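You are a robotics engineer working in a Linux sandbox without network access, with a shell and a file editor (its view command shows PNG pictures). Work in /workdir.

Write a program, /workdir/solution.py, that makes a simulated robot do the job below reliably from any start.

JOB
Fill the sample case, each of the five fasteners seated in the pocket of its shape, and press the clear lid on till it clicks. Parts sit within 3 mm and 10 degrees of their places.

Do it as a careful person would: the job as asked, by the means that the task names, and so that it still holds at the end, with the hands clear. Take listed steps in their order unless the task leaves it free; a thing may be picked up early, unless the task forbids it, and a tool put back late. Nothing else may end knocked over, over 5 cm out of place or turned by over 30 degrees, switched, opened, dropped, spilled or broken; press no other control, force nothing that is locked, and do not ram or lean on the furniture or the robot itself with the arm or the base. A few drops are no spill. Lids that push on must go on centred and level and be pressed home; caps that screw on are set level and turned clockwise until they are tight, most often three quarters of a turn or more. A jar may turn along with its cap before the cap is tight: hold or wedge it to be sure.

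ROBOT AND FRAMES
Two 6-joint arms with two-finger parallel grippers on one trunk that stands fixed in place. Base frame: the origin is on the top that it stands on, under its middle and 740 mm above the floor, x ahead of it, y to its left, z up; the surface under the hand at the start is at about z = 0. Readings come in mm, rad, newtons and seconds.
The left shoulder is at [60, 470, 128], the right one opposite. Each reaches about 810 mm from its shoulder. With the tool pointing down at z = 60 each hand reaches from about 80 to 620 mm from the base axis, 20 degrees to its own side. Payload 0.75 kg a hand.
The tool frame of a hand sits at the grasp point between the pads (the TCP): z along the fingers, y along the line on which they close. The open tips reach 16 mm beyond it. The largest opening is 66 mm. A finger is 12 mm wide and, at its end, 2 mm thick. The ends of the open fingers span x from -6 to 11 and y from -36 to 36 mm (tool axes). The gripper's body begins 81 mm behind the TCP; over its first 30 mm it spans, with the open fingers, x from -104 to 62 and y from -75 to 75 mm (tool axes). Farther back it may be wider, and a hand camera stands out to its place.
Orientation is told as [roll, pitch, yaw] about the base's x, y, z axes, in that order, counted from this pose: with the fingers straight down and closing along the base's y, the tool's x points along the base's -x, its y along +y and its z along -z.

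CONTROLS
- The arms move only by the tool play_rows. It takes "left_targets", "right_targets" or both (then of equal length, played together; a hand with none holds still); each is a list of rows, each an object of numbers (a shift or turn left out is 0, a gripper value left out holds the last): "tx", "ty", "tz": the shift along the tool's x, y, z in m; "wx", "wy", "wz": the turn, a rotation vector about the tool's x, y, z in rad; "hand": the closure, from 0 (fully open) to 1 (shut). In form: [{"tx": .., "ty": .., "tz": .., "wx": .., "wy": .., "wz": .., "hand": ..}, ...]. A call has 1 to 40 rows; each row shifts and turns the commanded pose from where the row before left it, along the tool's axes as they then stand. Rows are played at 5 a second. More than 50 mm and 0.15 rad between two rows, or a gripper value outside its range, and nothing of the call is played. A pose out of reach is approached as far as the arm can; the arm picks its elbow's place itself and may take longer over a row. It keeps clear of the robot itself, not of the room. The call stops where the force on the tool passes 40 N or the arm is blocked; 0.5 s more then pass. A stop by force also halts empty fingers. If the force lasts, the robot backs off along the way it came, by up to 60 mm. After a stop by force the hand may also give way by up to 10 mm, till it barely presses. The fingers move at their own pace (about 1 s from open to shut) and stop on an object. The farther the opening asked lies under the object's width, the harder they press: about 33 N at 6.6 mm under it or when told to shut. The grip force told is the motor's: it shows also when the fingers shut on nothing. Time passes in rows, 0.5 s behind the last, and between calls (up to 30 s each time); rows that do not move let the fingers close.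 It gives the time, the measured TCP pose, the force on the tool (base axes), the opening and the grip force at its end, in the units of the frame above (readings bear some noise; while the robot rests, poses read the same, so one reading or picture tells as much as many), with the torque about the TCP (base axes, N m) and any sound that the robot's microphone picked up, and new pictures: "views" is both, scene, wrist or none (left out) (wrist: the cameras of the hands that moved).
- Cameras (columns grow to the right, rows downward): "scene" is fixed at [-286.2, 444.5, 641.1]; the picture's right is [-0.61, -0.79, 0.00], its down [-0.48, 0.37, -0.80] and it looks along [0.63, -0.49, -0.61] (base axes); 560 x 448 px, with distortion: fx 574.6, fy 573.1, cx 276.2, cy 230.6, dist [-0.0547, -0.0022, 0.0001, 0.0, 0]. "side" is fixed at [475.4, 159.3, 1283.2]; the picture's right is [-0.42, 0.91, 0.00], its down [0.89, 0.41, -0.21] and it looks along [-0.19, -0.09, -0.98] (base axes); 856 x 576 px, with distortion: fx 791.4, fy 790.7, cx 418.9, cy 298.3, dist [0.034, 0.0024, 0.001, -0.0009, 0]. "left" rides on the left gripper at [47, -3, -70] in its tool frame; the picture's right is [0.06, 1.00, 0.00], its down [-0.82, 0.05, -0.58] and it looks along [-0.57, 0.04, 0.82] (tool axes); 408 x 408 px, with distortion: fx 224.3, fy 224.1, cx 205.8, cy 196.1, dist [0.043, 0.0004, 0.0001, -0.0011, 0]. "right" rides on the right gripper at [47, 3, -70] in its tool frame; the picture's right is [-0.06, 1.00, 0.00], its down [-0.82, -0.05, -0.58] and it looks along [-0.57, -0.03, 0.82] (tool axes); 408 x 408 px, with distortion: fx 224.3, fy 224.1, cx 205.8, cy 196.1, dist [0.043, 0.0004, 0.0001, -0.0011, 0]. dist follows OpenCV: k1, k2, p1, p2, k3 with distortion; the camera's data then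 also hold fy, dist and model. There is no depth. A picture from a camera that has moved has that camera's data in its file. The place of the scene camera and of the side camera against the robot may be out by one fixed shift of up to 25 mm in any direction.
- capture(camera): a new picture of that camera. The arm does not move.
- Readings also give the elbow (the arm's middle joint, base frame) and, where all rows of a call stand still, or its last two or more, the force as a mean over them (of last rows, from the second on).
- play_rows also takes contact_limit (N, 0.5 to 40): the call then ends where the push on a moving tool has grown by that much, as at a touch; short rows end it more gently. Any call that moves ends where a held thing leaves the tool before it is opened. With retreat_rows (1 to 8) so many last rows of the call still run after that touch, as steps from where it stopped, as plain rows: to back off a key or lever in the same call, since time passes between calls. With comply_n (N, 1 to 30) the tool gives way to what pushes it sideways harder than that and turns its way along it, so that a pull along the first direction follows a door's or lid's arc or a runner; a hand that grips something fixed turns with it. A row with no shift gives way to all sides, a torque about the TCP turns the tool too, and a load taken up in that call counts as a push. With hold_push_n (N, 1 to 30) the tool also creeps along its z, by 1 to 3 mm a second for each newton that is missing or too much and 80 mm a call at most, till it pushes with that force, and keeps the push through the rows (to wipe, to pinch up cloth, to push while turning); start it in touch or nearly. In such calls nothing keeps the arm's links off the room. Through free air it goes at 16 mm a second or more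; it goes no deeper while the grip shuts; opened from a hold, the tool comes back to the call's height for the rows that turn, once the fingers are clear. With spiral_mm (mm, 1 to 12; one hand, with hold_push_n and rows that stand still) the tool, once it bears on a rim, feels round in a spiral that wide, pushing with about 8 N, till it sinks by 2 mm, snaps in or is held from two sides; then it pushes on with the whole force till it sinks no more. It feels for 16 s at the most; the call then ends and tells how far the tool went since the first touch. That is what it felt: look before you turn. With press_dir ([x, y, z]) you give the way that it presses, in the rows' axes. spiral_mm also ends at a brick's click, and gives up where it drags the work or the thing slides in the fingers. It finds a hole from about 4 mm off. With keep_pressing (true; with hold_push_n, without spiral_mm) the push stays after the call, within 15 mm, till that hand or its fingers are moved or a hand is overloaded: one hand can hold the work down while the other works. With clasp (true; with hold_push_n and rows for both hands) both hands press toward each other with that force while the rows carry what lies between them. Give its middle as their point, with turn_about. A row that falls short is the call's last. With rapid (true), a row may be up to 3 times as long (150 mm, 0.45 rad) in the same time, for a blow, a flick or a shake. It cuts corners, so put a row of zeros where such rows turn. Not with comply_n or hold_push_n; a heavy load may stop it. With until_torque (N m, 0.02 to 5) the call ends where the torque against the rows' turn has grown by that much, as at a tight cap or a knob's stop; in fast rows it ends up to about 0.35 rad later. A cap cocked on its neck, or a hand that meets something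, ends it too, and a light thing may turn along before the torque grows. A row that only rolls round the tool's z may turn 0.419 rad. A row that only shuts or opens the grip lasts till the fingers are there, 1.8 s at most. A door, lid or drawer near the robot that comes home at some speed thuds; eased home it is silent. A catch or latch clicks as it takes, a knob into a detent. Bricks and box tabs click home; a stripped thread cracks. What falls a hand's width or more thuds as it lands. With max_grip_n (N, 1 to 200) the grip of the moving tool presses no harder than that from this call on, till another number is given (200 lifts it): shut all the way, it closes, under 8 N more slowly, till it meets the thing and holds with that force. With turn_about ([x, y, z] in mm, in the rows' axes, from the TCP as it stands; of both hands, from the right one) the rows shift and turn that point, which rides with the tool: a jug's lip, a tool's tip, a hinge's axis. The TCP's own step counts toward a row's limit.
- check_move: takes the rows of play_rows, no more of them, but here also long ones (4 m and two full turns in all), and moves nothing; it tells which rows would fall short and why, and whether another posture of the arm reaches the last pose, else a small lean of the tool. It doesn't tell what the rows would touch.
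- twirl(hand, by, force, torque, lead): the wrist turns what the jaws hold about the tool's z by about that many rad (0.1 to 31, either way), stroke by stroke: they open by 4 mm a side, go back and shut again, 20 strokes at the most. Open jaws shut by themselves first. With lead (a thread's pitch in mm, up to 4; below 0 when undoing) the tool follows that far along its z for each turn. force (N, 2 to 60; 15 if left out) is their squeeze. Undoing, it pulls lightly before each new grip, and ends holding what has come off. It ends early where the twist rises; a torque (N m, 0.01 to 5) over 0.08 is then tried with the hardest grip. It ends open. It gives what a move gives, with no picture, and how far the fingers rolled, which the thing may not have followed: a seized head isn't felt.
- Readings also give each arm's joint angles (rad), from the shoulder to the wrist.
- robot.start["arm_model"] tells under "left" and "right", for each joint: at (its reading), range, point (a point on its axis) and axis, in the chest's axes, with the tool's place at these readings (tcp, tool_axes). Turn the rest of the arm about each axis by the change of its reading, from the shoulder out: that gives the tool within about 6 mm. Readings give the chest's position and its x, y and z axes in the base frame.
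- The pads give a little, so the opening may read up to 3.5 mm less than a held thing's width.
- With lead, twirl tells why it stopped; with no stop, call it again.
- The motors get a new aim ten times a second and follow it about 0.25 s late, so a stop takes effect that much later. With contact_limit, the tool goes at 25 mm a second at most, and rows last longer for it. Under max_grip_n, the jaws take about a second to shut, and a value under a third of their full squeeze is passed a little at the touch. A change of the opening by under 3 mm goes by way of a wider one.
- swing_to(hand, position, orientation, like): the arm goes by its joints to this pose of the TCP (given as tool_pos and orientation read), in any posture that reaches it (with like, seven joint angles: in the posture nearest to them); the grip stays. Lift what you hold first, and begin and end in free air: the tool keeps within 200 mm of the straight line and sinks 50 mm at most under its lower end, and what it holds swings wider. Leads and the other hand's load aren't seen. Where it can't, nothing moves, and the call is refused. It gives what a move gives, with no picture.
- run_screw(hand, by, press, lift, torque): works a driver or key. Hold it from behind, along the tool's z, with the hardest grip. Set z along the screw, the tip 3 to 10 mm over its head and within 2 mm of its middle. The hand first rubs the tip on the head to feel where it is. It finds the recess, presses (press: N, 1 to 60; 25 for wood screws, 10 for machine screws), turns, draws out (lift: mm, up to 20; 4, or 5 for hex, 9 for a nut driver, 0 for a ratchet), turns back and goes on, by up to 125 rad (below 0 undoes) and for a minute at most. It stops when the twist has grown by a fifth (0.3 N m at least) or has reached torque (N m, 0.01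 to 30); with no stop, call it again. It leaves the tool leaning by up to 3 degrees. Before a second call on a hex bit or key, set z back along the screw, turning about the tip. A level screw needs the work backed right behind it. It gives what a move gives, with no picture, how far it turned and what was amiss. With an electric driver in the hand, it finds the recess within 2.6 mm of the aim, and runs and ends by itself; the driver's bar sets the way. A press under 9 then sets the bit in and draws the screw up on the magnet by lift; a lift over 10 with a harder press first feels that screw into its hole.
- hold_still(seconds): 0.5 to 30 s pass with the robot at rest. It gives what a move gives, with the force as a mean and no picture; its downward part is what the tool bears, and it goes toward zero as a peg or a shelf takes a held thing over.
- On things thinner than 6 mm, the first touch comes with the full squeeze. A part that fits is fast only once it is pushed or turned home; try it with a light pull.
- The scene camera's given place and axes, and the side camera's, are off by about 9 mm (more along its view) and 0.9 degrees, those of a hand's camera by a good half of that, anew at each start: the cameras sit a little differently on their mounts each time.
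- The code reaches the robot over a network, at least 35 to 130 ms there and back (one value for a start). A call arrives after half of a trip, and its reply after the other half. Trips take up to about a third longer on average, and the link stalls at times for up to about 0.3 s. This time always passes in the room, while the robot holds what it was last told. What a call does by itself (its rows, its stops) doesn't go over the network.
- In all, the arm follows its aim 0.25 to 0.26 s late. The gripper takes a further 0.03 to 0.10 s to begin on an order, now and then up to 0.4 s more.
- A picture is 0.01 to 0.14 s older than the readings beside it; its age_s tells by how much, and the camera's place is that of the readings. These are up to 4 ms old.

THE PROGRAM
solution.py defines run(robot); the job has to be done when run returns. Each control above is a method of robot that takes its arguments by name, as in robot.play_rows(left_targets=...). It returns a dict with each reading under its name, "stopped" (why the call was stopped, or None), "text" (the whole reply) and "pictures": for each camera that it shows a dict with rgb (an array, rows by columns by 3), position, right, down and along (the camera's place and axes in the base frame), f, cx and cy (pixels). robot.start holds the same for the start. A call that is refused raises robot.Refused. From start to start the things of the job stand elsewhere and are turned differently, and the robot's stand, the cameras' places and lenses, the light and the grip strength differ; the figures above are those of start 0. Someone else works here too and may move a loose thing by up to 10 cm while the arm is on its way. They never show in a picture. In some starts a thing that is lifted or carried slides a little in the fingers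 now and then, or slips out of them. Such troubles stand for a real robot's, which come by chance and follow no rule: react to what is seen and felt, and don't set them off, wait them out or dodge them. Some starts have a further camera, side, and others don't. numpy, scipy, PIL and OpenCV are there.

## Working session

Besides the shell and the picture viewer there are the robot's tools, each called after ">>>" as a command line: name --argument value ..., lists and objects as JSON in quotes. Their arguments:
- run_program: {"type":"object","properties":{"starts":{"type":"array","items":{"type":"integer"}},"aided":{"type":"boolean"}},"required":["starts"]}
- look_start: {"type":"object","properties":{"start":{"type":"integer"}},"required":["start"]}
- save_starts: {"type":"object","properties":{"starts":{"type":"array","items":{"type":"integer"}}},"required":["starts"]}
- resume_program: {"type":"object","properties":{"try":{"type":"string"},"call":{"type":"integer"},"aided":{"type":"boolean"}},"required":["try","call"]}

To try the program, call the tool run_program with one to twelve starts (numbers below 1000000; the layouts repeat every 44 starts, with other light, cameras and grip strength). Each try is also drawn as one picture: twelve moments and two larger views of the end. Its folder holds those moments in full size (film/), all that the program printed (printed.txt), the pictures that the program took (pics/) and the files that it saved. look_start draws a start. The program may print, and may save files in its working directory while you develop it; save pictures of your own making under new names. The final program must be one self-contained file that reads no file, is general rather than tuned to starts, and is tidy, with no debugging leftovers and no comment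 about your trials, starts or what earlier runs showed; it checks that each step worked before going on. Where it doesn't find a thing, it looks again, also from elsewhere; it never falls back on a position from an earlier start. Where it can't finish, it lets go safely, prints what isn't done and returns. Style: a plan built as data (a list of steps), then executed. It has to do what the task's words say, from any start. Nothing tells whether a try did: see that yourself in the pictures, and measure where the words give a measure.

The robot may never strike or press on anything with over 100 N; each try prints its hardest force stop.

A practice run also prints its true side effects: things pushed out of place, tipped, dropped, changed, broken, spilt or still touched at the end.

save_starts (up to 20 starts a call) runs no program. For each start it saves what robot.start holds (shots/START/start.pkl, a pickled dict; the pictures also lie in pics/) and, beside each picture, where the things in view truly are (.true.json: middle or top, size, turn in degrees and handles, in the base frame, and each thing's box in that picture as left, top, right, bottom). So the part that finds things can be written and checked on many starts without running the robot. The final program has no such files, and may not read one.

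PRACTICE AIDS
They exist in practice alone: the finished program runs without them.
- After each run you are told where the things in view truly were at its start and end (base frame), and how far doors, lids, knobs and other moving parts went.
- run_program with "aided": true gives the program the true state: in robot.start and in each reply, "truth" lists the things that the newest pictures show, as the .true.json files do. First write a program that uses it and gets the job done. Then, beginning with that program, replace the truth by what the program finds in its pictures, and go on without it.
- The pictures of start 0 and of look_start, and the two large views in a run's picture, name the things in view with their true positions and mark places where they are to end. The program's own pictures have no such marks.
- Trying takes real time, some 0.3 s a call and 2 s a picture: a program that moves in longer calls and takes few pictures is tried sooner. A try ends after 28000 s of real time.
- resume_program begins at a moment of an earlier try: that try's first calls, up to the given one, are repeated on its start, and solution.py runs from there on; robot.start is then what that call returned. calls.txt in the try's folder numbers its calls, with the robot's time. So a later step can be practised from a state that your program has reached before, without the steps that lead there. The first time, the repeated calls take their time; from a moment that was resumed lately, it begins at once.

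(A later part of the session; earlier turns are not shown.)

```bash
cd /workdir; ls; ls src dev runs; cat src/a_geom.py src/b_shot.py
```

```text
dev
pics
runs
shots
solution.py
src
start0
view
dev:
ba_case.py
ba_case2.py
ba_fing.py
ba_fing2.py
case_ba.pkl
common.py
e1.py
e2.py
e3.py
e4.py
explib.py
hyst.pkl
lib.py
mont.py
t1.py
t10.py
t11.py
t2.py
t3.py
t4.py
t5.py
t6.py
t7.py
t8.py
t9.py
tab.py

runs:
004_start24
005_start0
006_start39
007_start7
008_start28
008_start33

src:
a_geom.py
b_shot.py
c_fingers.py
d_case.py
g_kin.py
import numpy as np
import cv2
from scipy import ndimage
from scipy.spatial.transform import Rotation

DEG = np.pi / 180
DOWN = np.diag([-1.0, 1.0, -1.0])
HANDS = ("left", "right")


# ---------------------------------------------------------------- poses (4 x 4 matrices, mm and rad)

def pose(rot=None, pos=None):
    out = np.eye(4)
    if rot is not None:
        out[:3, :3] = rot
    if pos is not None:
        out[:3, 3] = pos
    return out


def shift(x=0.0, y=0.0, z=0.0):
    return pose(None, (x, y, z))


def rotation(vector):
    return cv2.Rodrigues(np.asarray(vector, float))[0]


def turn(x=0.0, y=0.0, z=0.0):
    return pose(rotation((x, y, z)))


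def flat(x, y, yaw=0.0, z=0.0):
    return pose(rotation((0, 0, yaw)), (x, y, z))


def inv(T):
    return pose(T[:3, :3].T, -T[:3, :3].T @ T[:3, 3])


def from_vector(v):
    """Pose from three shifts and a rotation vector."""
    return pose(rotation(v[3:]), v[:3])


def to_vector(T):
    return np.r_[T[:3, 3], Rotation.from_matrix(T[:3, :3]).as_rotvec()]


def apply(T, points):
    return np.asarray(points, float) @ T[:3, :3].T + T[:3, 3]


def adjoint(T):
    """Carries a small motion (shift, turn) from the frame T into its parent frame."""
    x, y, z = T[:3, 3]
    out = np.zeros((6, 6))
    out[:3, :3] = out[3:, 3:] = T[:3, :3]
    out[:3, 3:] = np.array([[0, -z, y], [z, 0, -x], [-y, x, 0]]) @ T[:3, :3]
    return out


def spread(shifts, turns, frame=None):
    """Covariance of a small motion, from standard deviations (mm, degrees) along the axes of a frame."""
    cov = np.diag(np.r_[np.broadcast_to(shifts, 3), np.broadcast_to(turns, 3) * DEG] ** 2)
    return cov if frame is None else adjoint(frame) @ cov @ adjoint(frame).T


def yaw_of(T):
    return np.arctan2(T[1, 0] - T[0, 1], T[0, 0] + T[1, 1])


def tilt_of(T):
    return np.arccos(np.clip(T[2, 2], -1, 1))


def wrap(angle, period=2 * np.pi):
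    return (angle + period / 2) % period - period / 2


def unit(v):
    return v / np.maximum(np.linalg.norm(v, axis=-1, keepdims=True), 1e-9)


def at_height(xy, z):
    xy = np.asarray(xy, float)
    return np.concatenate([xy, np.broadcast_to(z, xy.shape[:-1])[..., None]], -1)


# ---------------------------------------------------------------- convex outlines (anticlockwise)

def oblong(a, b, cut):
    return np.array([(a, cut - b), (a, b - cut), (a - cut, b), (cut - a, b),
                     (-a, b - cut), (-a, cut - b), (cut - a, -b), (a - cut, -b)], float)


def disc(r, n=24):
    t = np.arange(n) * 2 * np.pi / n
    return r * np.c_[np.cos(t), np.sin(t)]


def stadium(a, b):
    t = np.linspace(-np.pi / 2, np.pi / 2, 9)
    half = np.c_[a - b + b * np.cos(t), b * np.sin(t)]
    return np.r_[half, -half]


def wedge(a, wide, narrow, cut):
    slope = (wide - narrow) / (2 * a)
    half = np.array([(a, narrow - cut), (a - cut, narrow + cut * slope), (cut - a, wide - cut * slope), (-a, wide - cut)])
    return np.r_[half, half[::-1] * (1, -1)]


def outside(outline, xy):
    """About how far points lie outside a convex outline; below zero inside it."""
    along = unit(np.roll(outline, -1, 0) - outline)
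    normal = np.c_[along[:, 1], -along[:, 0]]
    return (np.asarray(xy)[..., :2] @ normal.T - (outline * normal).sum(1)).max(-1)


def along_outline(outline, spacing, shortest=0.0):
    """Points round an outline, and its direction at each."""
    points, directions = [], []
    for a, b in zip(outline, np.roll(outline, -1, 0)):
        length = np.linalg.norm(b - a)
        if length > shortest:
            n = max(1, int(length / spacing))
            points.append(a + (b - a) * ((np.arange(n) + 0.5) / n)[:, None])
            directions.append(np.tile((b - a) / length, (n, 1)))
    return np.concatenate(points), np.concatenate(directions)


# ---------------------------------------------------------------- pictures

class Shot:
    """One picture with its lens, the pose of its camera and the pixels that the fingers hide."""

    def __init__(self, picture):
        self.rgb = np.asarray(picture["rgb"], np.float32)
        self.grey = self.rgb.mean(2)
        self.size = np.array(self.grey.shape[::-1])
        self.focal = np.array([picture["f"], picture.get("fy", picture["f"])], float)
        self.centre = np.array([picture["cx"], picture["cy"]], float)
        self.dist = np.array(picture.get("dist", np.zeros(5)), float)
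        axes = np.array([picture["right"], picture["down"], picture["along"]], float).T
        self.pose = pose(Rotation.from_matrix(axes).as_matrix(), picture["position"])
        self.hidden = np.zeros(self.grey.shape, bool)

    def project(self, points):
        """Pixels of points in the camera's frame."""
        xy = np.clip(points[..., :2] / np.maximum(points[..., 2:], 1e-3), -2.0, 2.0)
        x, y = xy[..., 0], xy[..., 1]
        k1, k2, p1, p2, k3 = self.dist
        r2 = np.minimum(x * x + y * y, 2.5)
        gain = 1 + r2 * (k1 + r2 * (k2 + r2 * k3))
        bent = np.stack([x * gain + 2 * p1 * x * y + p2 * (r2 + 2 * x * x),
                         y * gain + p1 * (r2 + 2 * y * y) + 2 * p2 * x * y], -1)
        return bent * self.focal + self.centre

    def rays(self, pixels):
        """Directions in the camera's frame, with a depth of one."""
        bent = (np.asarray(pixels, float).reshape(-1, 1, 2) - self.centre) / self.focal
        return at_height(cv2.undistortPoints(bent, np.eye(3), self.dist)[:, 0], 1.0)

    def on_plane(self, pixels, z):
        """Where the rays of pixels meet the level z of the base frame."""
        rays = self.rays(pixels) @ self.pose[:3, :3].T
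        eye = self.pose[:3, 3]
        return eye + rays * ((z - eye[2]) / np.minimum(rays[:, 2:], -0.05))

    def shows(self, pixels, margin=1.0):
        inside = ((pixels >= margin) & (pixels <= self.size - 1 - margin)).all(-1)
        index = np.clip(np.rint(pixels), 0, self.size - 1).astype(int)
        return inside & ~self.hidden[index[..., 1], index[..., 0]]

    def top_view(self, image, frame, half, step):
        """The image redrawn on the plane z = 0 of a frame (rows along its y), and where that is known."""
        x, y = np.meshgrid(*(np.arange(-h, h + step / 2, step) for h in half))
        pixels = self.project(apply(inv(self.pose) @ frame, at_height(np.stack([x, y], -1), 0.0)))
        return sample(image, pixels), self.shows(pixels)


def sample(image, pixels):
    if pixels.size == 0:
        return np.zeros(pixels.shape[:-1] + image.shape[2:], np.float32)
    pixels = pixels.astype(np.float32)
    return cv2.remap(image, pixels[..., 0], pixels[..., 1], cv2.INTER_LINEAR, borderMode=cv2.BORDER_REPLICATE)


def profiles(image, pixels, normals, steps):
    """The image across an edge at each pixel, smoothed along the edge."""
    across = pixels[:, None] + steps[None, :, None] * normals[:, None]
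    side = (normals[:, ::-1] * (1, -1))[:, None]
    return sum(sample(image, across + k * side) for k in (-1, 0, 1)) / 3


def peaks(score, steps, reach):
    """Place and height of each row's peak; of two peaks the one nearer the middle is favoured."""
    top = np.zeros(score.shape, bool)
    top[:, 1:-1] = (score[:, 1:-1] >= score[:, :-2]) & (score[:, 1:-1] > score[:, 2:])
    top &= np.abs(steps) <= reach
    best = np.where(top, score * (1 - 0.5 * (steps / reach) ** 2), -np.inf).argmax(1).clip(1, len(steps) - 2)
    rows = np.arange(len(score))
    a, b, c = score[rows, best - 1], score[rows, best], score[rows, best + 1]
    nudge = 0.5 * (a - c) / np.minimum(a - 2 * b + c, -1e-6)
    return steps[best] + np.clip(nudge, -1, 1) * (steps[1] - steps[0]), np.where(top[rows, best], b, 0.0)


def find_steps(image, pixels, normals, reach, least):
    """Offsets along the normals at which the image rises most, and whether it rises enough."""
    steps = np.arange(-reach - 2, reach + 2.01, 0.25)
    slope = 4 * ndimage.gaussian_filter1d(profiles(image, pixels, normals, steps), 2.5, axis=1, order=1)
    offset, height = peaks(slope, steps, reach)
    return offset, height > least


def image_normals(shot, T, points, directions, outward):
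    """Pixels of edge points, and the edges' normals in the picture, on the side of the outward vectors."""
    pixels = shot.project(apply(T, points))
    along = unit(shot.project(apply(T, points + 0.1 * directions)) - pixels)
    normals = along[:, ::-1] * (1, -1)
    side = ((shot.project(apply(T, points + 0.1 * outward)) - pixels) * normals).sum(1)
    return pixels, normals * np.where(side < 0, -1, 1)[:, None]


class Fit:
    """A fitted pose, with its covariance (in its own frame) and how many edge points bear it out."""

    def __init__(self, T, cov, good, sought):
        self.T, self.cov, self.good = T, cov, good
        self.share = good / max(sought, 1)


def fit_pose(views, guess, cov, reaches, start=None, noise=1.0):
    """Fits a model's pose to edges, against a guess with a covariance.

    A view is (shot, the guess's parent frame as seen from the camera, match), where
    match(shot, T, reach) gives model points, their edges' normals, the pixels found and which were found.
    """
    T = guess if start is None else start
    prior = np.linalg.inv(cov)
    info, good, sought = prior, 0, 0
    for reach in reaches:
        found = [(shot, frame, *match(shot, frame @ T, reach)) for shot, frame, match in views]
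        sought = sum(len(item[5]) for item in found)
        scale = max(0.35 * reach, 0.5)
        for _ in range(3):
            rows, errors = [], []
            for shot, frame, points, normals, pixels, ok in found:
                points, normals, seen_from = points[ok], normals[ok], frame @ T
                here = shot.project(apply(seen_from, points))
                slopes = np.stack([((shot.project(apply(seen_from, points + 0.01 * axis)) - here) * normals).sum(1)
                                   for axis in np.eye(3)], 1) / 0.01
                rows.append(np.c_[slopes, np.cross(points, slopes)])
                errors.append(((pixels[ok] - here) * normals).sum(1))
            rows, errors = np.concatenate(rows), np.concatenate(errors)
            weights = 1 / (1 + (errors / scale) ** 2) ** 2 / (noise * max(1.0, scale)) ** 2
            info = prior + rows.T @ (rows * weights[:, None])
            T = T @ from_vector(np.linalg.solve(info, rows.T @ (weights * errors) - prior @ to_vector(inv(guess) @ T)))
            good = int((np.abs(errors) < 0.8).sum())
    return Fit(T, np.linalg.inv(info), good, sought)
```

```bash
cd /workdir; cat src/c_fingers.py src/d_case.py src/g_kin.py
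```

```text
# ---------------------------------------------------------------- the fingers as their camera sees them

TIP_Z = 16.0
PAD_X = 3.8
# The outline of a finger: where each edge starts (y from the pad), its way, its outer side and its length.
FINGER_EDGES = (((-1.1, -0.1, TIP_Z), (1.0, 0.0, 0.0), (0.0, -1.0, 0.0), 9.5),
                ((-1.1, -0.1, TIP_Z), (-0.367, 0.103, -1.0), (-0.3, -1.0, 0.0), 48.0),
                ((8.7, 2.2, TIP_Z), (0.202, 0.429, -1.0), (1.0, 0.0, 0.4), 34.0))


def finger_edges(opening):
    points, directions, outward = [], [], []
    for side in (-1, 1):
        mirror = np.array([1, side, 1])
        for start, way, out, length in FINGER_EDGES:
            steps = np.arange(1.5, length - 1, 1.2)[:, None]
            points.append((np.add(start, (0, opening / 2, 0)) + steps * way) * mirror)
            directions.append(np.tile(unit(mirror * way), (len(steps), 1)))
            outward.append(np.tile(mirror * out, (len(steps), 1)))
    return [np.concatenate(v) for v in (points, directions, outward)]


def finger_mask(shot, tool, opening, margin=3):
    """The pixels that the fingers hide; tool is the tool's pose in the camera's frame."""
    mask = np.zeros(shot.grey.shape, np.uint8)
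    _, (inner, inner_way, _, _), (outer, outer_way, _, _) = FINGER_EDGES
    steps = np.linspace(0, 62, 12)[:, None]
    border = np.r_[(outer + steps * outer_way)[::-1], [(8.8, -0.1, TIP_Z)], inner + steps * inner_way]
    for side in (-1, 1):
        pixels = shot.project(apply(tool, (border + (0, opening / 2, 0)) * (1, side, 1)))
        far = shot.centre[0] + side * 2000
        pixels = np.r_[pixels, [(pixels[-1, 0], 2000), (far, 2000), (far, pixels[0, 1])]]
        cv2.fillPoly(mask, [np.rint(pixels).astype(np.int32)], 1)
    return cv2.dilate(mask, cv2.getStructuringElement(cv2.MORPH_ELLIPSE, (2 * margin + 1,) * 2)) > 0


def calibrate_mount(looks, given):
    """The tool's pose in the camera's frame, from pictures of the fingers: (shot, opening) pairs."""
    shifts = np.stack(np.meshgrid(*[np.arange(-20, 20.1, 1.5)] * 3), -1).reshape(-1, 3)
    score, views = 0, []
    for shot, opening in looks:
        points, directions, outward = finger_edges(opening)
        near = np.flatnonzero(points[:, 2] > -10)[::2]
        _, normals = image_normals(shot, given, points[near], directions[near], outward[near])
        pixels = shot.project(apply(given, points[near] + shifts[:, None]))
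        light = np.log(cv2.GaussianBlur(shot.grey, (0, 0), 1.5) + 10)
        score = score + np.minimum(sample(light, pixels + 2.5 * normals) - sample(light, pixels - 2.5 * normals), 0.5).mean(1)

        def match(shot, T, reach, edges=(points, directions, outward)):
            pixels, normals = image_normals(shot, T, *edges)
            seen = shot.shows(pixels, reach + 2)
            offset, ok = find_steps(shot.grey, pixels[seen], normals[seen], reach, 4.0)
            return edges[0][seen], normals[seen], pixels[seen] + offset[:, None] * normals[seen], ok

        views.append((shot, np.eye(4), match))
    cov = spread((3.5, 3.5, 6.5), 0.4, inv(given))
    return fit_pose(views, given, cov, (8, 6, 4, 3, 2), given @ shift(*shifts[score.argmax()]), noise=0.6)


# ---------------------------------------------------------------- the sample case (origin: middle of its underside)

PLATE_TOP, POCKET_FLOOR, CASE_TOP = 10.0, 16.0, 21.0
PLATE = oblong(100.0, 58.8, 2.0)
BLOCK = oblong(94.5, 52.7, 2.0)
POCKETS = {
    "buckle": ((-63.2, 26.5), oblong(26.1, 17.0, 3.6)),
    "cube": ((63.2, 26.5), oblong(10.4, 10.4, 2.1)),
    "two-hole": ((-63.2, -26.6), stadium(19.0, 10.9)),
    "ball": ((0.0, -26.6), disc(10.5)),
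    "wheel": ((63.2, -26.6), wedge(18.0, 15.8, 7.15, 2.3)),
}
PRINT_MIDDLE, PRINT_HALF = (3.0, 26.0), (27.0, 16.0)


def case_edges(eye, pockets, rim=True):
    """The case's edges that show from the eye: points, directions, and vectors to their brighter side."""
    edges = []

    def add(xy, along, z, bright, keep):
        edges.append([v[keep] for v in (at_height(xy, z), at_height(along, 0.0), np.broadcast_to(bright, (len(xy), 3)))])

    def sighted(xy, z, level):
        return eye[:2] + (xy - eye[:2]) * (level - eye[2]) / (z - eye[2])

    for name in pockets:
        outline = POCKETS[name][1] + POCKETS[name][0]
        xy, along = along_outline(outline, 2.0)
        inward = at_height(along[:, ::-1] * (-1, 1), 0.0)
        wall_shows = ((eye[:2] - xy) * inward[:, :2]).sum(1) > 0
        add(xy, along, POCKET_FLOOR, inward, wall_shows & (outside(outline, sighted(xy, POCKET_FLOOR, CASE_TOP)) < -0.3))
        add(xy, along, CASE_TOP, inward, ~wall_shows & (outside(outline, sighted(xy, CASE_TOP, POCKET_FLOOR)) < -0.3))
    if rim:
        xy, along = along_outline(BLOCK, 4.0, 5.0)
        out = at_height(along[:, ::-1] * (1, -1), 0.0)
        facing = ((eye[:2] - xy) * out[:, :2]).sum(1) / (eye[2] - POCKET_FLOOR)
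        add(xy, along, CASE_TOP, out, (facing < 0) & (outside(PLATE, sighted(xy, CASE_TOP, PLATE_TOP)) > 1.0))
        add(xy, along, POCKET_FLOOR, (0, 0, -1), facing > 0.3)
        add(xy, along, PLATE_TOP, (0, 0, 1), facing > 0.3)
        xy, along = along_outline(PLATE, 4.0, 5.0)
        out = at_height(along[:, ::-1] * (1, -1), 0.0)
        facing = ((eye[:2] - xy) * out[:, :2]).sum(1) > 0
        add(xy, along, 0.5, out, facing)
        add(xy, along, PLATE_TOP - 0.5, out, ~facing & (outside(BLOCK, sighted(xy, PLATE_TOP, CASE_TOP)) > 1.0))
    return [np.concatenate(v) for v in zip(*edges)] if edges else [np.zeros((0, 3))] * 3


def case_matcher(pockets, rim=True, covered=None):
    """Matches the case's edges; covered marks pixels where other things are in the way."""

    def match(shot, T, reach):
        points, directions, bright = case_edges(inv(T)[:3, 3], pockets, rim)
        pixels, normals = image_normals(shot, T, points, directions, bright)
        seen = shot.shows(pixels + reach * normals, 2) & shot.shows(pixels - reach * normals, 2)
        if covered is not None:
            index = np.clip(np.rint(pixels), 0, shot.size - 1).astype(int)
            seen &= ~covered[index[:, 1], index[:, 0]]
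        points, pixels, normals = points[seen], pixels[seen], normals[seen]
        offset, ok = find_steps(shot.grey, pixels, normals, reach, 4.0)
        return points, normals, pixels + offset[:, None] * normals, ok

    return match


def brightness(shot):
    """From -1 for things as dark as the case to +1 for the table and the fasteners."""
    value = shot.rgb.max(2)
    level = np.percentile(value[~shot.hidden], 80)
    return np.tanh((np.log(value + 1) - np.log(0.6 * level)) / 0.15).astype(np.float32)


def search_case(shot, around, half, yaws, step=2.0):
    """The pose on the table near a given one that looks most like the case, and its score up to 1."""
    x, y = np.meshgrid(np.arange(-112, 112.1, step), np.arange(-72, 72.1, step))
    xy = np.stack([x, y], -1)
    pattern = np.where(outside(BLOCK, xy) < 0, -1.0, np.where(outside(PLATE, xy) > 3, 1.0, 0.0))
    pattern[(np.abs(xy - PRINT_MIDDLE) < PRINT_HALF).all(-1)] = 0
    for middle, outline in POCKETS.values():
        pattern[outside(outline + middle, xy) < 0] = 3.0
    pattern = pattern.astype(np.float32)
    image, best = brightness(shot), (-np.inf, None)
    half = np.ceil(np.divide(half, step)) * step
    for yaw in yaws:
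        frame = around @ turn(z=yaw)
        view, known = shot.top_view(image, frame @ shift(z=CASE_TOP - 1), half + (112, 72), step)
        score = cv2.matchTemplate(view * known, pattern, cv2.TM_CCORR) / np.abs(pattern).sum()
        row, column = np.unravel_index(score.argmax(), score.shape)
        if score.max() > best[0]:
            best = score.max(), frame @ shift(column * step - half[0], row * step - half[1])
    return best[1], best[0]


def fit_case(shot, guess, cov, pockets, covered=None, reaches=(8, 6, 4, 3, 2)):
    """Fits the case's pose in the camera's frame: once on all edges, once led by the pockets alone."""
    everything = [(shot, np.eye(4), case_matcher(pockets, True, covered))]
    fits = [fit_pose(everything, guess, cov, reaches)]
    if pockets:
        led = fit_pose([(shot, np.eye(4), case_matcher(pockets, False, covered))], guess, cov, reaches[:-1])
        fits.append(fit_pose(everything, guess, cov, (4, 3, 2), led.T))
    return max(fits, key=lambda fit: fit.good)


# ---------------------------------------------------------------- the arms' kinematics

JOINTS = [0, 1, 3, 4, 5, 6]


def tool_reading(reply, hand):
    return pose(Rotation.from_euler("xyz", reply[hand + "_orientation"]).as_matrix() @ DOWN, reply[hand + "_tool_pos"])


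class Chain:
    """Waist, shoulder, elbow and a wrist whose three axes meet, laid out with all joints at zero."""

    def __init__(self, start, hand):
        model = start["arm_model"][hand]
        self.limits = np.array(model["range"])[JOINTS]
        self.axes = unit(np.array(model["axis"])[JOINTS])
        self.points = np.array(model["point"])[JOINTS] + np.subtract(start[hand + "_tool_pos"], model["tcp"])
        self.tool = tool_reading(start, hand)
        frames = self.frames(-np.array(model["at"])[JOINTS])
        self.axes = np.array([f[:3, :3] @ a for f, a in zip(frames, self.axes)])
        self.points = np.array([apply(f, p) for f, p in zip(frames, self.points)])
        self.tool = frames[-1] @ self.tool
        self.shoulder = self.points[1]
        self.wrist_in_tool = apply(inv(self.tool), self.points[4])

    def frames(self, q):
        out, T = [], np.eye(4)
        for axis, point, angle in zip(self.axes, self.points, q):
            rot = rotation(axis * angle)
            T = T @ pose(rot, point - rot @ point)
            out.append(T)
        return out

    def forward(self, q):
        return self.frames(q)[-1] @ self.tool

    def jacobian(self, q):
        """The tool's shift and turn (base axes) for a turn of each joint."""
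        frames = self.frames(q)
        axes = np.array([f[:3, :3] @ a for f, a in zip(frames, self.axes)])
        points = np.array([apply(f, p) for f, p in zip(frames, self.points)])
        return np.r_[np.cross(axes, (frames[-1] @ self.tool)[:3, 3] - points).T, axes.T]

    def inverse(self, T):
        """The joints for a tool pose, elbow up and wrist bent down; None where the arm is too short."""
        upper, fore = self.points[2] - self.shoulder, self.points[4] - self.points[2]
        reach = apply(T, self.wrist_in_tool) - self.shoulder
        a, b, c = np.linalg.norm([upper, fore, reach], axis=1)
        if not abs(a - b) + 1 < c < a + b - 0.01:
            return None
        rise = np.arcsin(reach[2] / c)
        upper_rise = rise + np.arccos((a * a + c * c - b * b) / (2 * a * c))
        fore_rise = rise - np.arccos((b * b + c * c - a * a) / (2 * b * c))
        ahead = np.cross(self.axes[1], (0, 0, 1))
        q = np.zeros(6)
        q[0] = self.axes[0, 2] * wrap(np.arctan2(reach[1], reach[0]) - np.arctan2(ahead[1], ahead[0]))
        q[1] = np.arctan2(upper[2], upper @ ahead) - upper_rise
        q[2] = wrap(np.arctan2(fore[2], fore @ ahead) - fore_rise - q[1])
        basis = np.array([self.axes[3], self.axes[4], np.cross(self.axes[3], self.axes[4])])
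        m = basis @ self.frames(q[:3])[-1][:3, :3].T @ T[:3, :3] @ self.tool[:3, :3].T @ basis.T
        q[3] = np.arctan2(m[1, 0], -m[2, 0])
        q[4] = np.arccos(np.clip(m[0, 0], -1, 1))
        q[5] = np.arctan2(m[0, 1], m[0, 2]) * np.sign(self.axes[5] @ self.axes[3])
        return q
```

```bash
cd /workdir; cat dev/common.py dev/mont.py dev/lib.py dev/explib.py dev/e4.py
```

```text
import pickle, json, glob, os, sys
import numpy as np, cv2
def load(s):
    d=pickle.load(open(f'/workdir/shots/{s}/start.pkl','rb'))
    th={}
    for f in glob.glob(f'/workdir/shots/{s}/pics/*.true.json'):
        for t in json.load(open(f))['things']:
            th[t['name']]=t
    return d,th
def project(cam,P):
    P=np.asarray(P,float)
    R=np.array([cam['right'],cam['down'],cam['along']])
    q=(P-np.array(cam['position']))@R.T
    x=q[...,0]/q[...,2]; y=q[...,1]/q[...,2]
    k1,k2,p1,p2,k3=cam['dist']
    r2=x*x+y*y; g=1+k1*r2+k2*r2*r2+k3*r2**3
    xd=x*g+2*p1*x*y+p2*(r2+2*x*x); yd=y*g+p1*(r2+2*y*y)+2*p2*x*y
    return np.stack([cam['f']*xd+cam['cx'],cam['fy']*yd+cam['cy']],-1)
def ortho(cam,c,yaw,w,h,z,s):
    a=np.radians(yaw)
    u,v=np.meshgrid((np.arange(int(w*s))+.5)/s-w/2,h/2-(np.arange(int(h*s))+.5)/s)
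    P=np.stack([c[0]+u*np.cos(a)-v*np.sin(a),c[1]+u*np.sin(a)+v*np.cos(a),np.full_like(u,z)],-1)
    uv=project(cam,P).astype(np.float32)
    return cv2.remap(cam['rgb'],uv[...,0],uv[...,1],cv2.INTER_CUBIC)
import sys, cv2, numpy as np
def mont(files, cols, out, scale=1.0, labels=None):
    ims=[cv2.imread(f) if isinstance(f,str) else f for f in files]
    ims=[cv2.resize(i,None,fx=scale,fy=scale,interpolation=cv2.INTER_AREA if scale<1 else cv2.INTER_CUBIC) for i in ims]
    h=max(i.shape[0] for i in ims); w=max(i.shape[1] for i in ims)
    rows=(len(ims)+cols-1)//cols
    M=np.zeros((rows*h,cols*w,3),np.uint8)
    for k,i in enumerate(ims):
        r,c=divmod(k,cols); M[r*h:r*h+i.shape[0],c*w:c*w+i.shape[1]]=i
        if labels: cv2.putText(M,str(labels[k]),(c*w+4,r*h+16),0,0.5,(0,255,255),1)
    cv2.imwrite(out,M)
if __name__=='__main__':
    mont(sys.argv[4:],int(sys.argv[2]),sys.argv[1],float(sys.argv[3]),[f.split('/')[-3]+'/'+f.split('/')[-1][:-4] if f.count('/')>1 else f for f in sys.argv[4:]])
import sys, glob, pickle, os
sys.path.insert(0,'/workdir/dev')
from common import load
from mont import mont
for _f in sorted(glob.glob('/workdir/src/[a-y]_*.py')): exec(compile(open(_f).read(),_f,'exec'))
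np.set_printoptions(precision=2,suppress=True,linewidth=170)
def tool_of(r,h): return pose(Rotation.from_euler('xyz',r[h+'_orientation']).as_matrix()@DOWN,r[h+'_tool_pos'])
def true_pose(t): return flat(t['centre'][0],t['centre'][1],t['yaw']*DEG)
def draw(sh,pts,scale=3,gamma=.7,cols=((0,0,255),(0,255,0),(255,255,0),(255,0,255))):
    im=cv2.resize((255*(sh.rgb[...,::-1]/255)**gamma).astype(np.uint8),None,fx=scale,fy=scale,interpolation=cv2.INTER_CUBIC)
    for u,c in zip(pts,cols):
        for q in u: cv2.circle(im,tuple(int(v) for v in np.rint(np.clip(q,-50,2000)*scale+(scale-1)/2)),1,c,-1)
    return im
def mount_of(start,h):
    sh=Shot(start['pictures'][h]); G=inv(sh.pose)@tool_of(start,h)
    return calibrate_mount([(sh,start[h+'_opening'])],G).T
def wshot(r,h,M):
    sh=Shot(r['pictures'][h]); sh.pose=tool_of(r,h)@inv(M); sh.hidden=finger_mask(sh,M,r[h+'_opening']); return sh
import numpy as np, pickle, time
from scipy.spatial.transform import Rotation as Ro
FLIP=np.diag([-1.,1,-1])
def Rof(o): return Ro.from_euler('xyz',o).as_matrix()@FLIP
def eul(R): return Ro.from_matrix(R@FLIP).as_euler('xyz')
def Rdown(yaw,pitch=0,roll=0): return Rof([np.radians(roll),np.radians(pitch),np.radians(yaw)])
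class X:
    def __init__(s,robot):
        s.r=robot; s.last=robot.start; s.log=[('start',robot.start,None)]
        s.cmd={h:(np.array(robot.start[h+'_tool_pos']),Rof(robot.start[h+'_orientation'])) for h in('left','right')}
    def meas(s,h): return np.array(s.last[h+'_tool_pos']),Rof(s.last[h+'_orientation'])
    def rows(s,h,p,R,step=30,rot=0.14,hand=None,frm=None):
        p0,R0=frm or s.cmd[h]
        rv=Ro.from_matrix(R0.T@R).as_rotvec()
        n=int(max(1,np.ceil(np.linalg.norm(p-p0)/step),np.ceil(np.linalg.norm(rv)/rot)))
        out=[];Rk=R0
        for k in range(n):
            t=Rk.T@(p-p0)/n/1000; w=rv/n
            r=dict(tx=t[0],ty=t[1],tz=t[2],wx=w[0],wy=w[1],wz=w[2]); r={a:float(b) for a,b in r.items()}
            if hand is not None: r['hand']=hand
            out.append(r); Rk=Rk@Ro.from_rotvec(w).as_matrix()
        return out
    def play(s,h,rows,tag='',**kw):
        r=s.r.play_rows(**{h+'_targets':rows},**kw); s.last=r; s.log.append((tag,r,s.cmd[h]))
        p,R=s.meas(h); c=s.cmd[h]
        print(f"{tag:14s} t={r['time']:.1f} p={p} e={(p-c[0]).round(1)} er={np.degrees(Ro.from_matrix(R@c[1].T).as_rotvec()).round(2)} F={r[h+'_ft_force']} op={r[h+'_opening']} ff={r[h+'_finger_force']} stop={r['stopped']}")
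        return r
    def go(s,h,p,R=None,tag='',step=30,hand=None,rest=0,**kw):
        p=np.array(p,float); R=s.cmd[h][1] if R is None else R
        rows=s.rows(h,p,R,step=step,hand=hand)+[{}]*rest; s.cmd[h]=(p,R)
        while len(rows)>40:
            s.r.play_rows(**{h+'_targets':rows[:40]}); rows=rows[40:]
        return s.play(h,rows,tag,**kw)
    def save(s,name='log.pkl'):
        pickle.dump([(t,dict(r),c) for t,r,c in s.log],open(name,'wb'))
def run(robot):
    x=X(robot)
    T={t['name']:t for t in robot.start['truth']}
    x.go('right',[250,-330,230],Rdown(0),'park')
    c=np.array(T['sample case']['centre']); c[2]=21
    rng=np.random.default_rng(1)
    for h,N in (('left',44),('right',12)):
        C=Chain(robot.start,h); poses=[]
        while len(poses)<N:
            a=rng.uniform(-np.pi,np.pi); d=rng.uniform(0,230); z=rng.uniform(165,260)
            cam=c+[d*np.cos(a),d*np.sin(a),z-21]
            yaw=np.degrees(a)+180+rng.uniform(-15,15)
            want=np.degrees(np.arctan2(d,z-21)); pitch=np.clip(17-want+rng.uniform(-5,5),-28,20)
            R=Rdown(yaw,pitch); p=cam-R@np.array([47,-3,-70.])
            q=C.inverse(pose(R,p))
            if q is None or abs(q[5])>2.6 or q[4]<.7 or q[4]>2 or q[2]<.5 or q[2]>2.4 or p[0]>430 or np.hypot(p[0],p[1])<210 or p[2]<105: continue
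            poses.append((q[5],q,p,R))
        poses.sort(key=lambda v:v[0])
        for i,(_,q,p,R) in enumerate(poses):
            q0=C.inverse(pose(x.cmd[h][1],x.cmd[h][0]))
            if abs(q[5]-q0[5])>1.5:
                Tm=C.forward((q+q0)/2); x.go(h,Tm[:3,3]+[0,0,20],Tm[:3,:3],'mid')
            r=x.go(h,p,R,f'{h} v{i}',views='wrist',rest=2)
            for t in r['truth']:
                if t['name']=='sample case' and np.hypot(*(np.array(t['centre'])-c)[:2])>3: print('case moved',t['centre'])
        if h=='left':
            q0=C.inverse(pose(x.cmd[h][1],x.cmd[h][0])); q0[5]=0; Tm=C.forward(q0); x.go(h,Tm[:3,3],Tm[:3,:3],'mid')
            x.go(h,[330,400,230],Rdown(0),'park')
    x.save()
```

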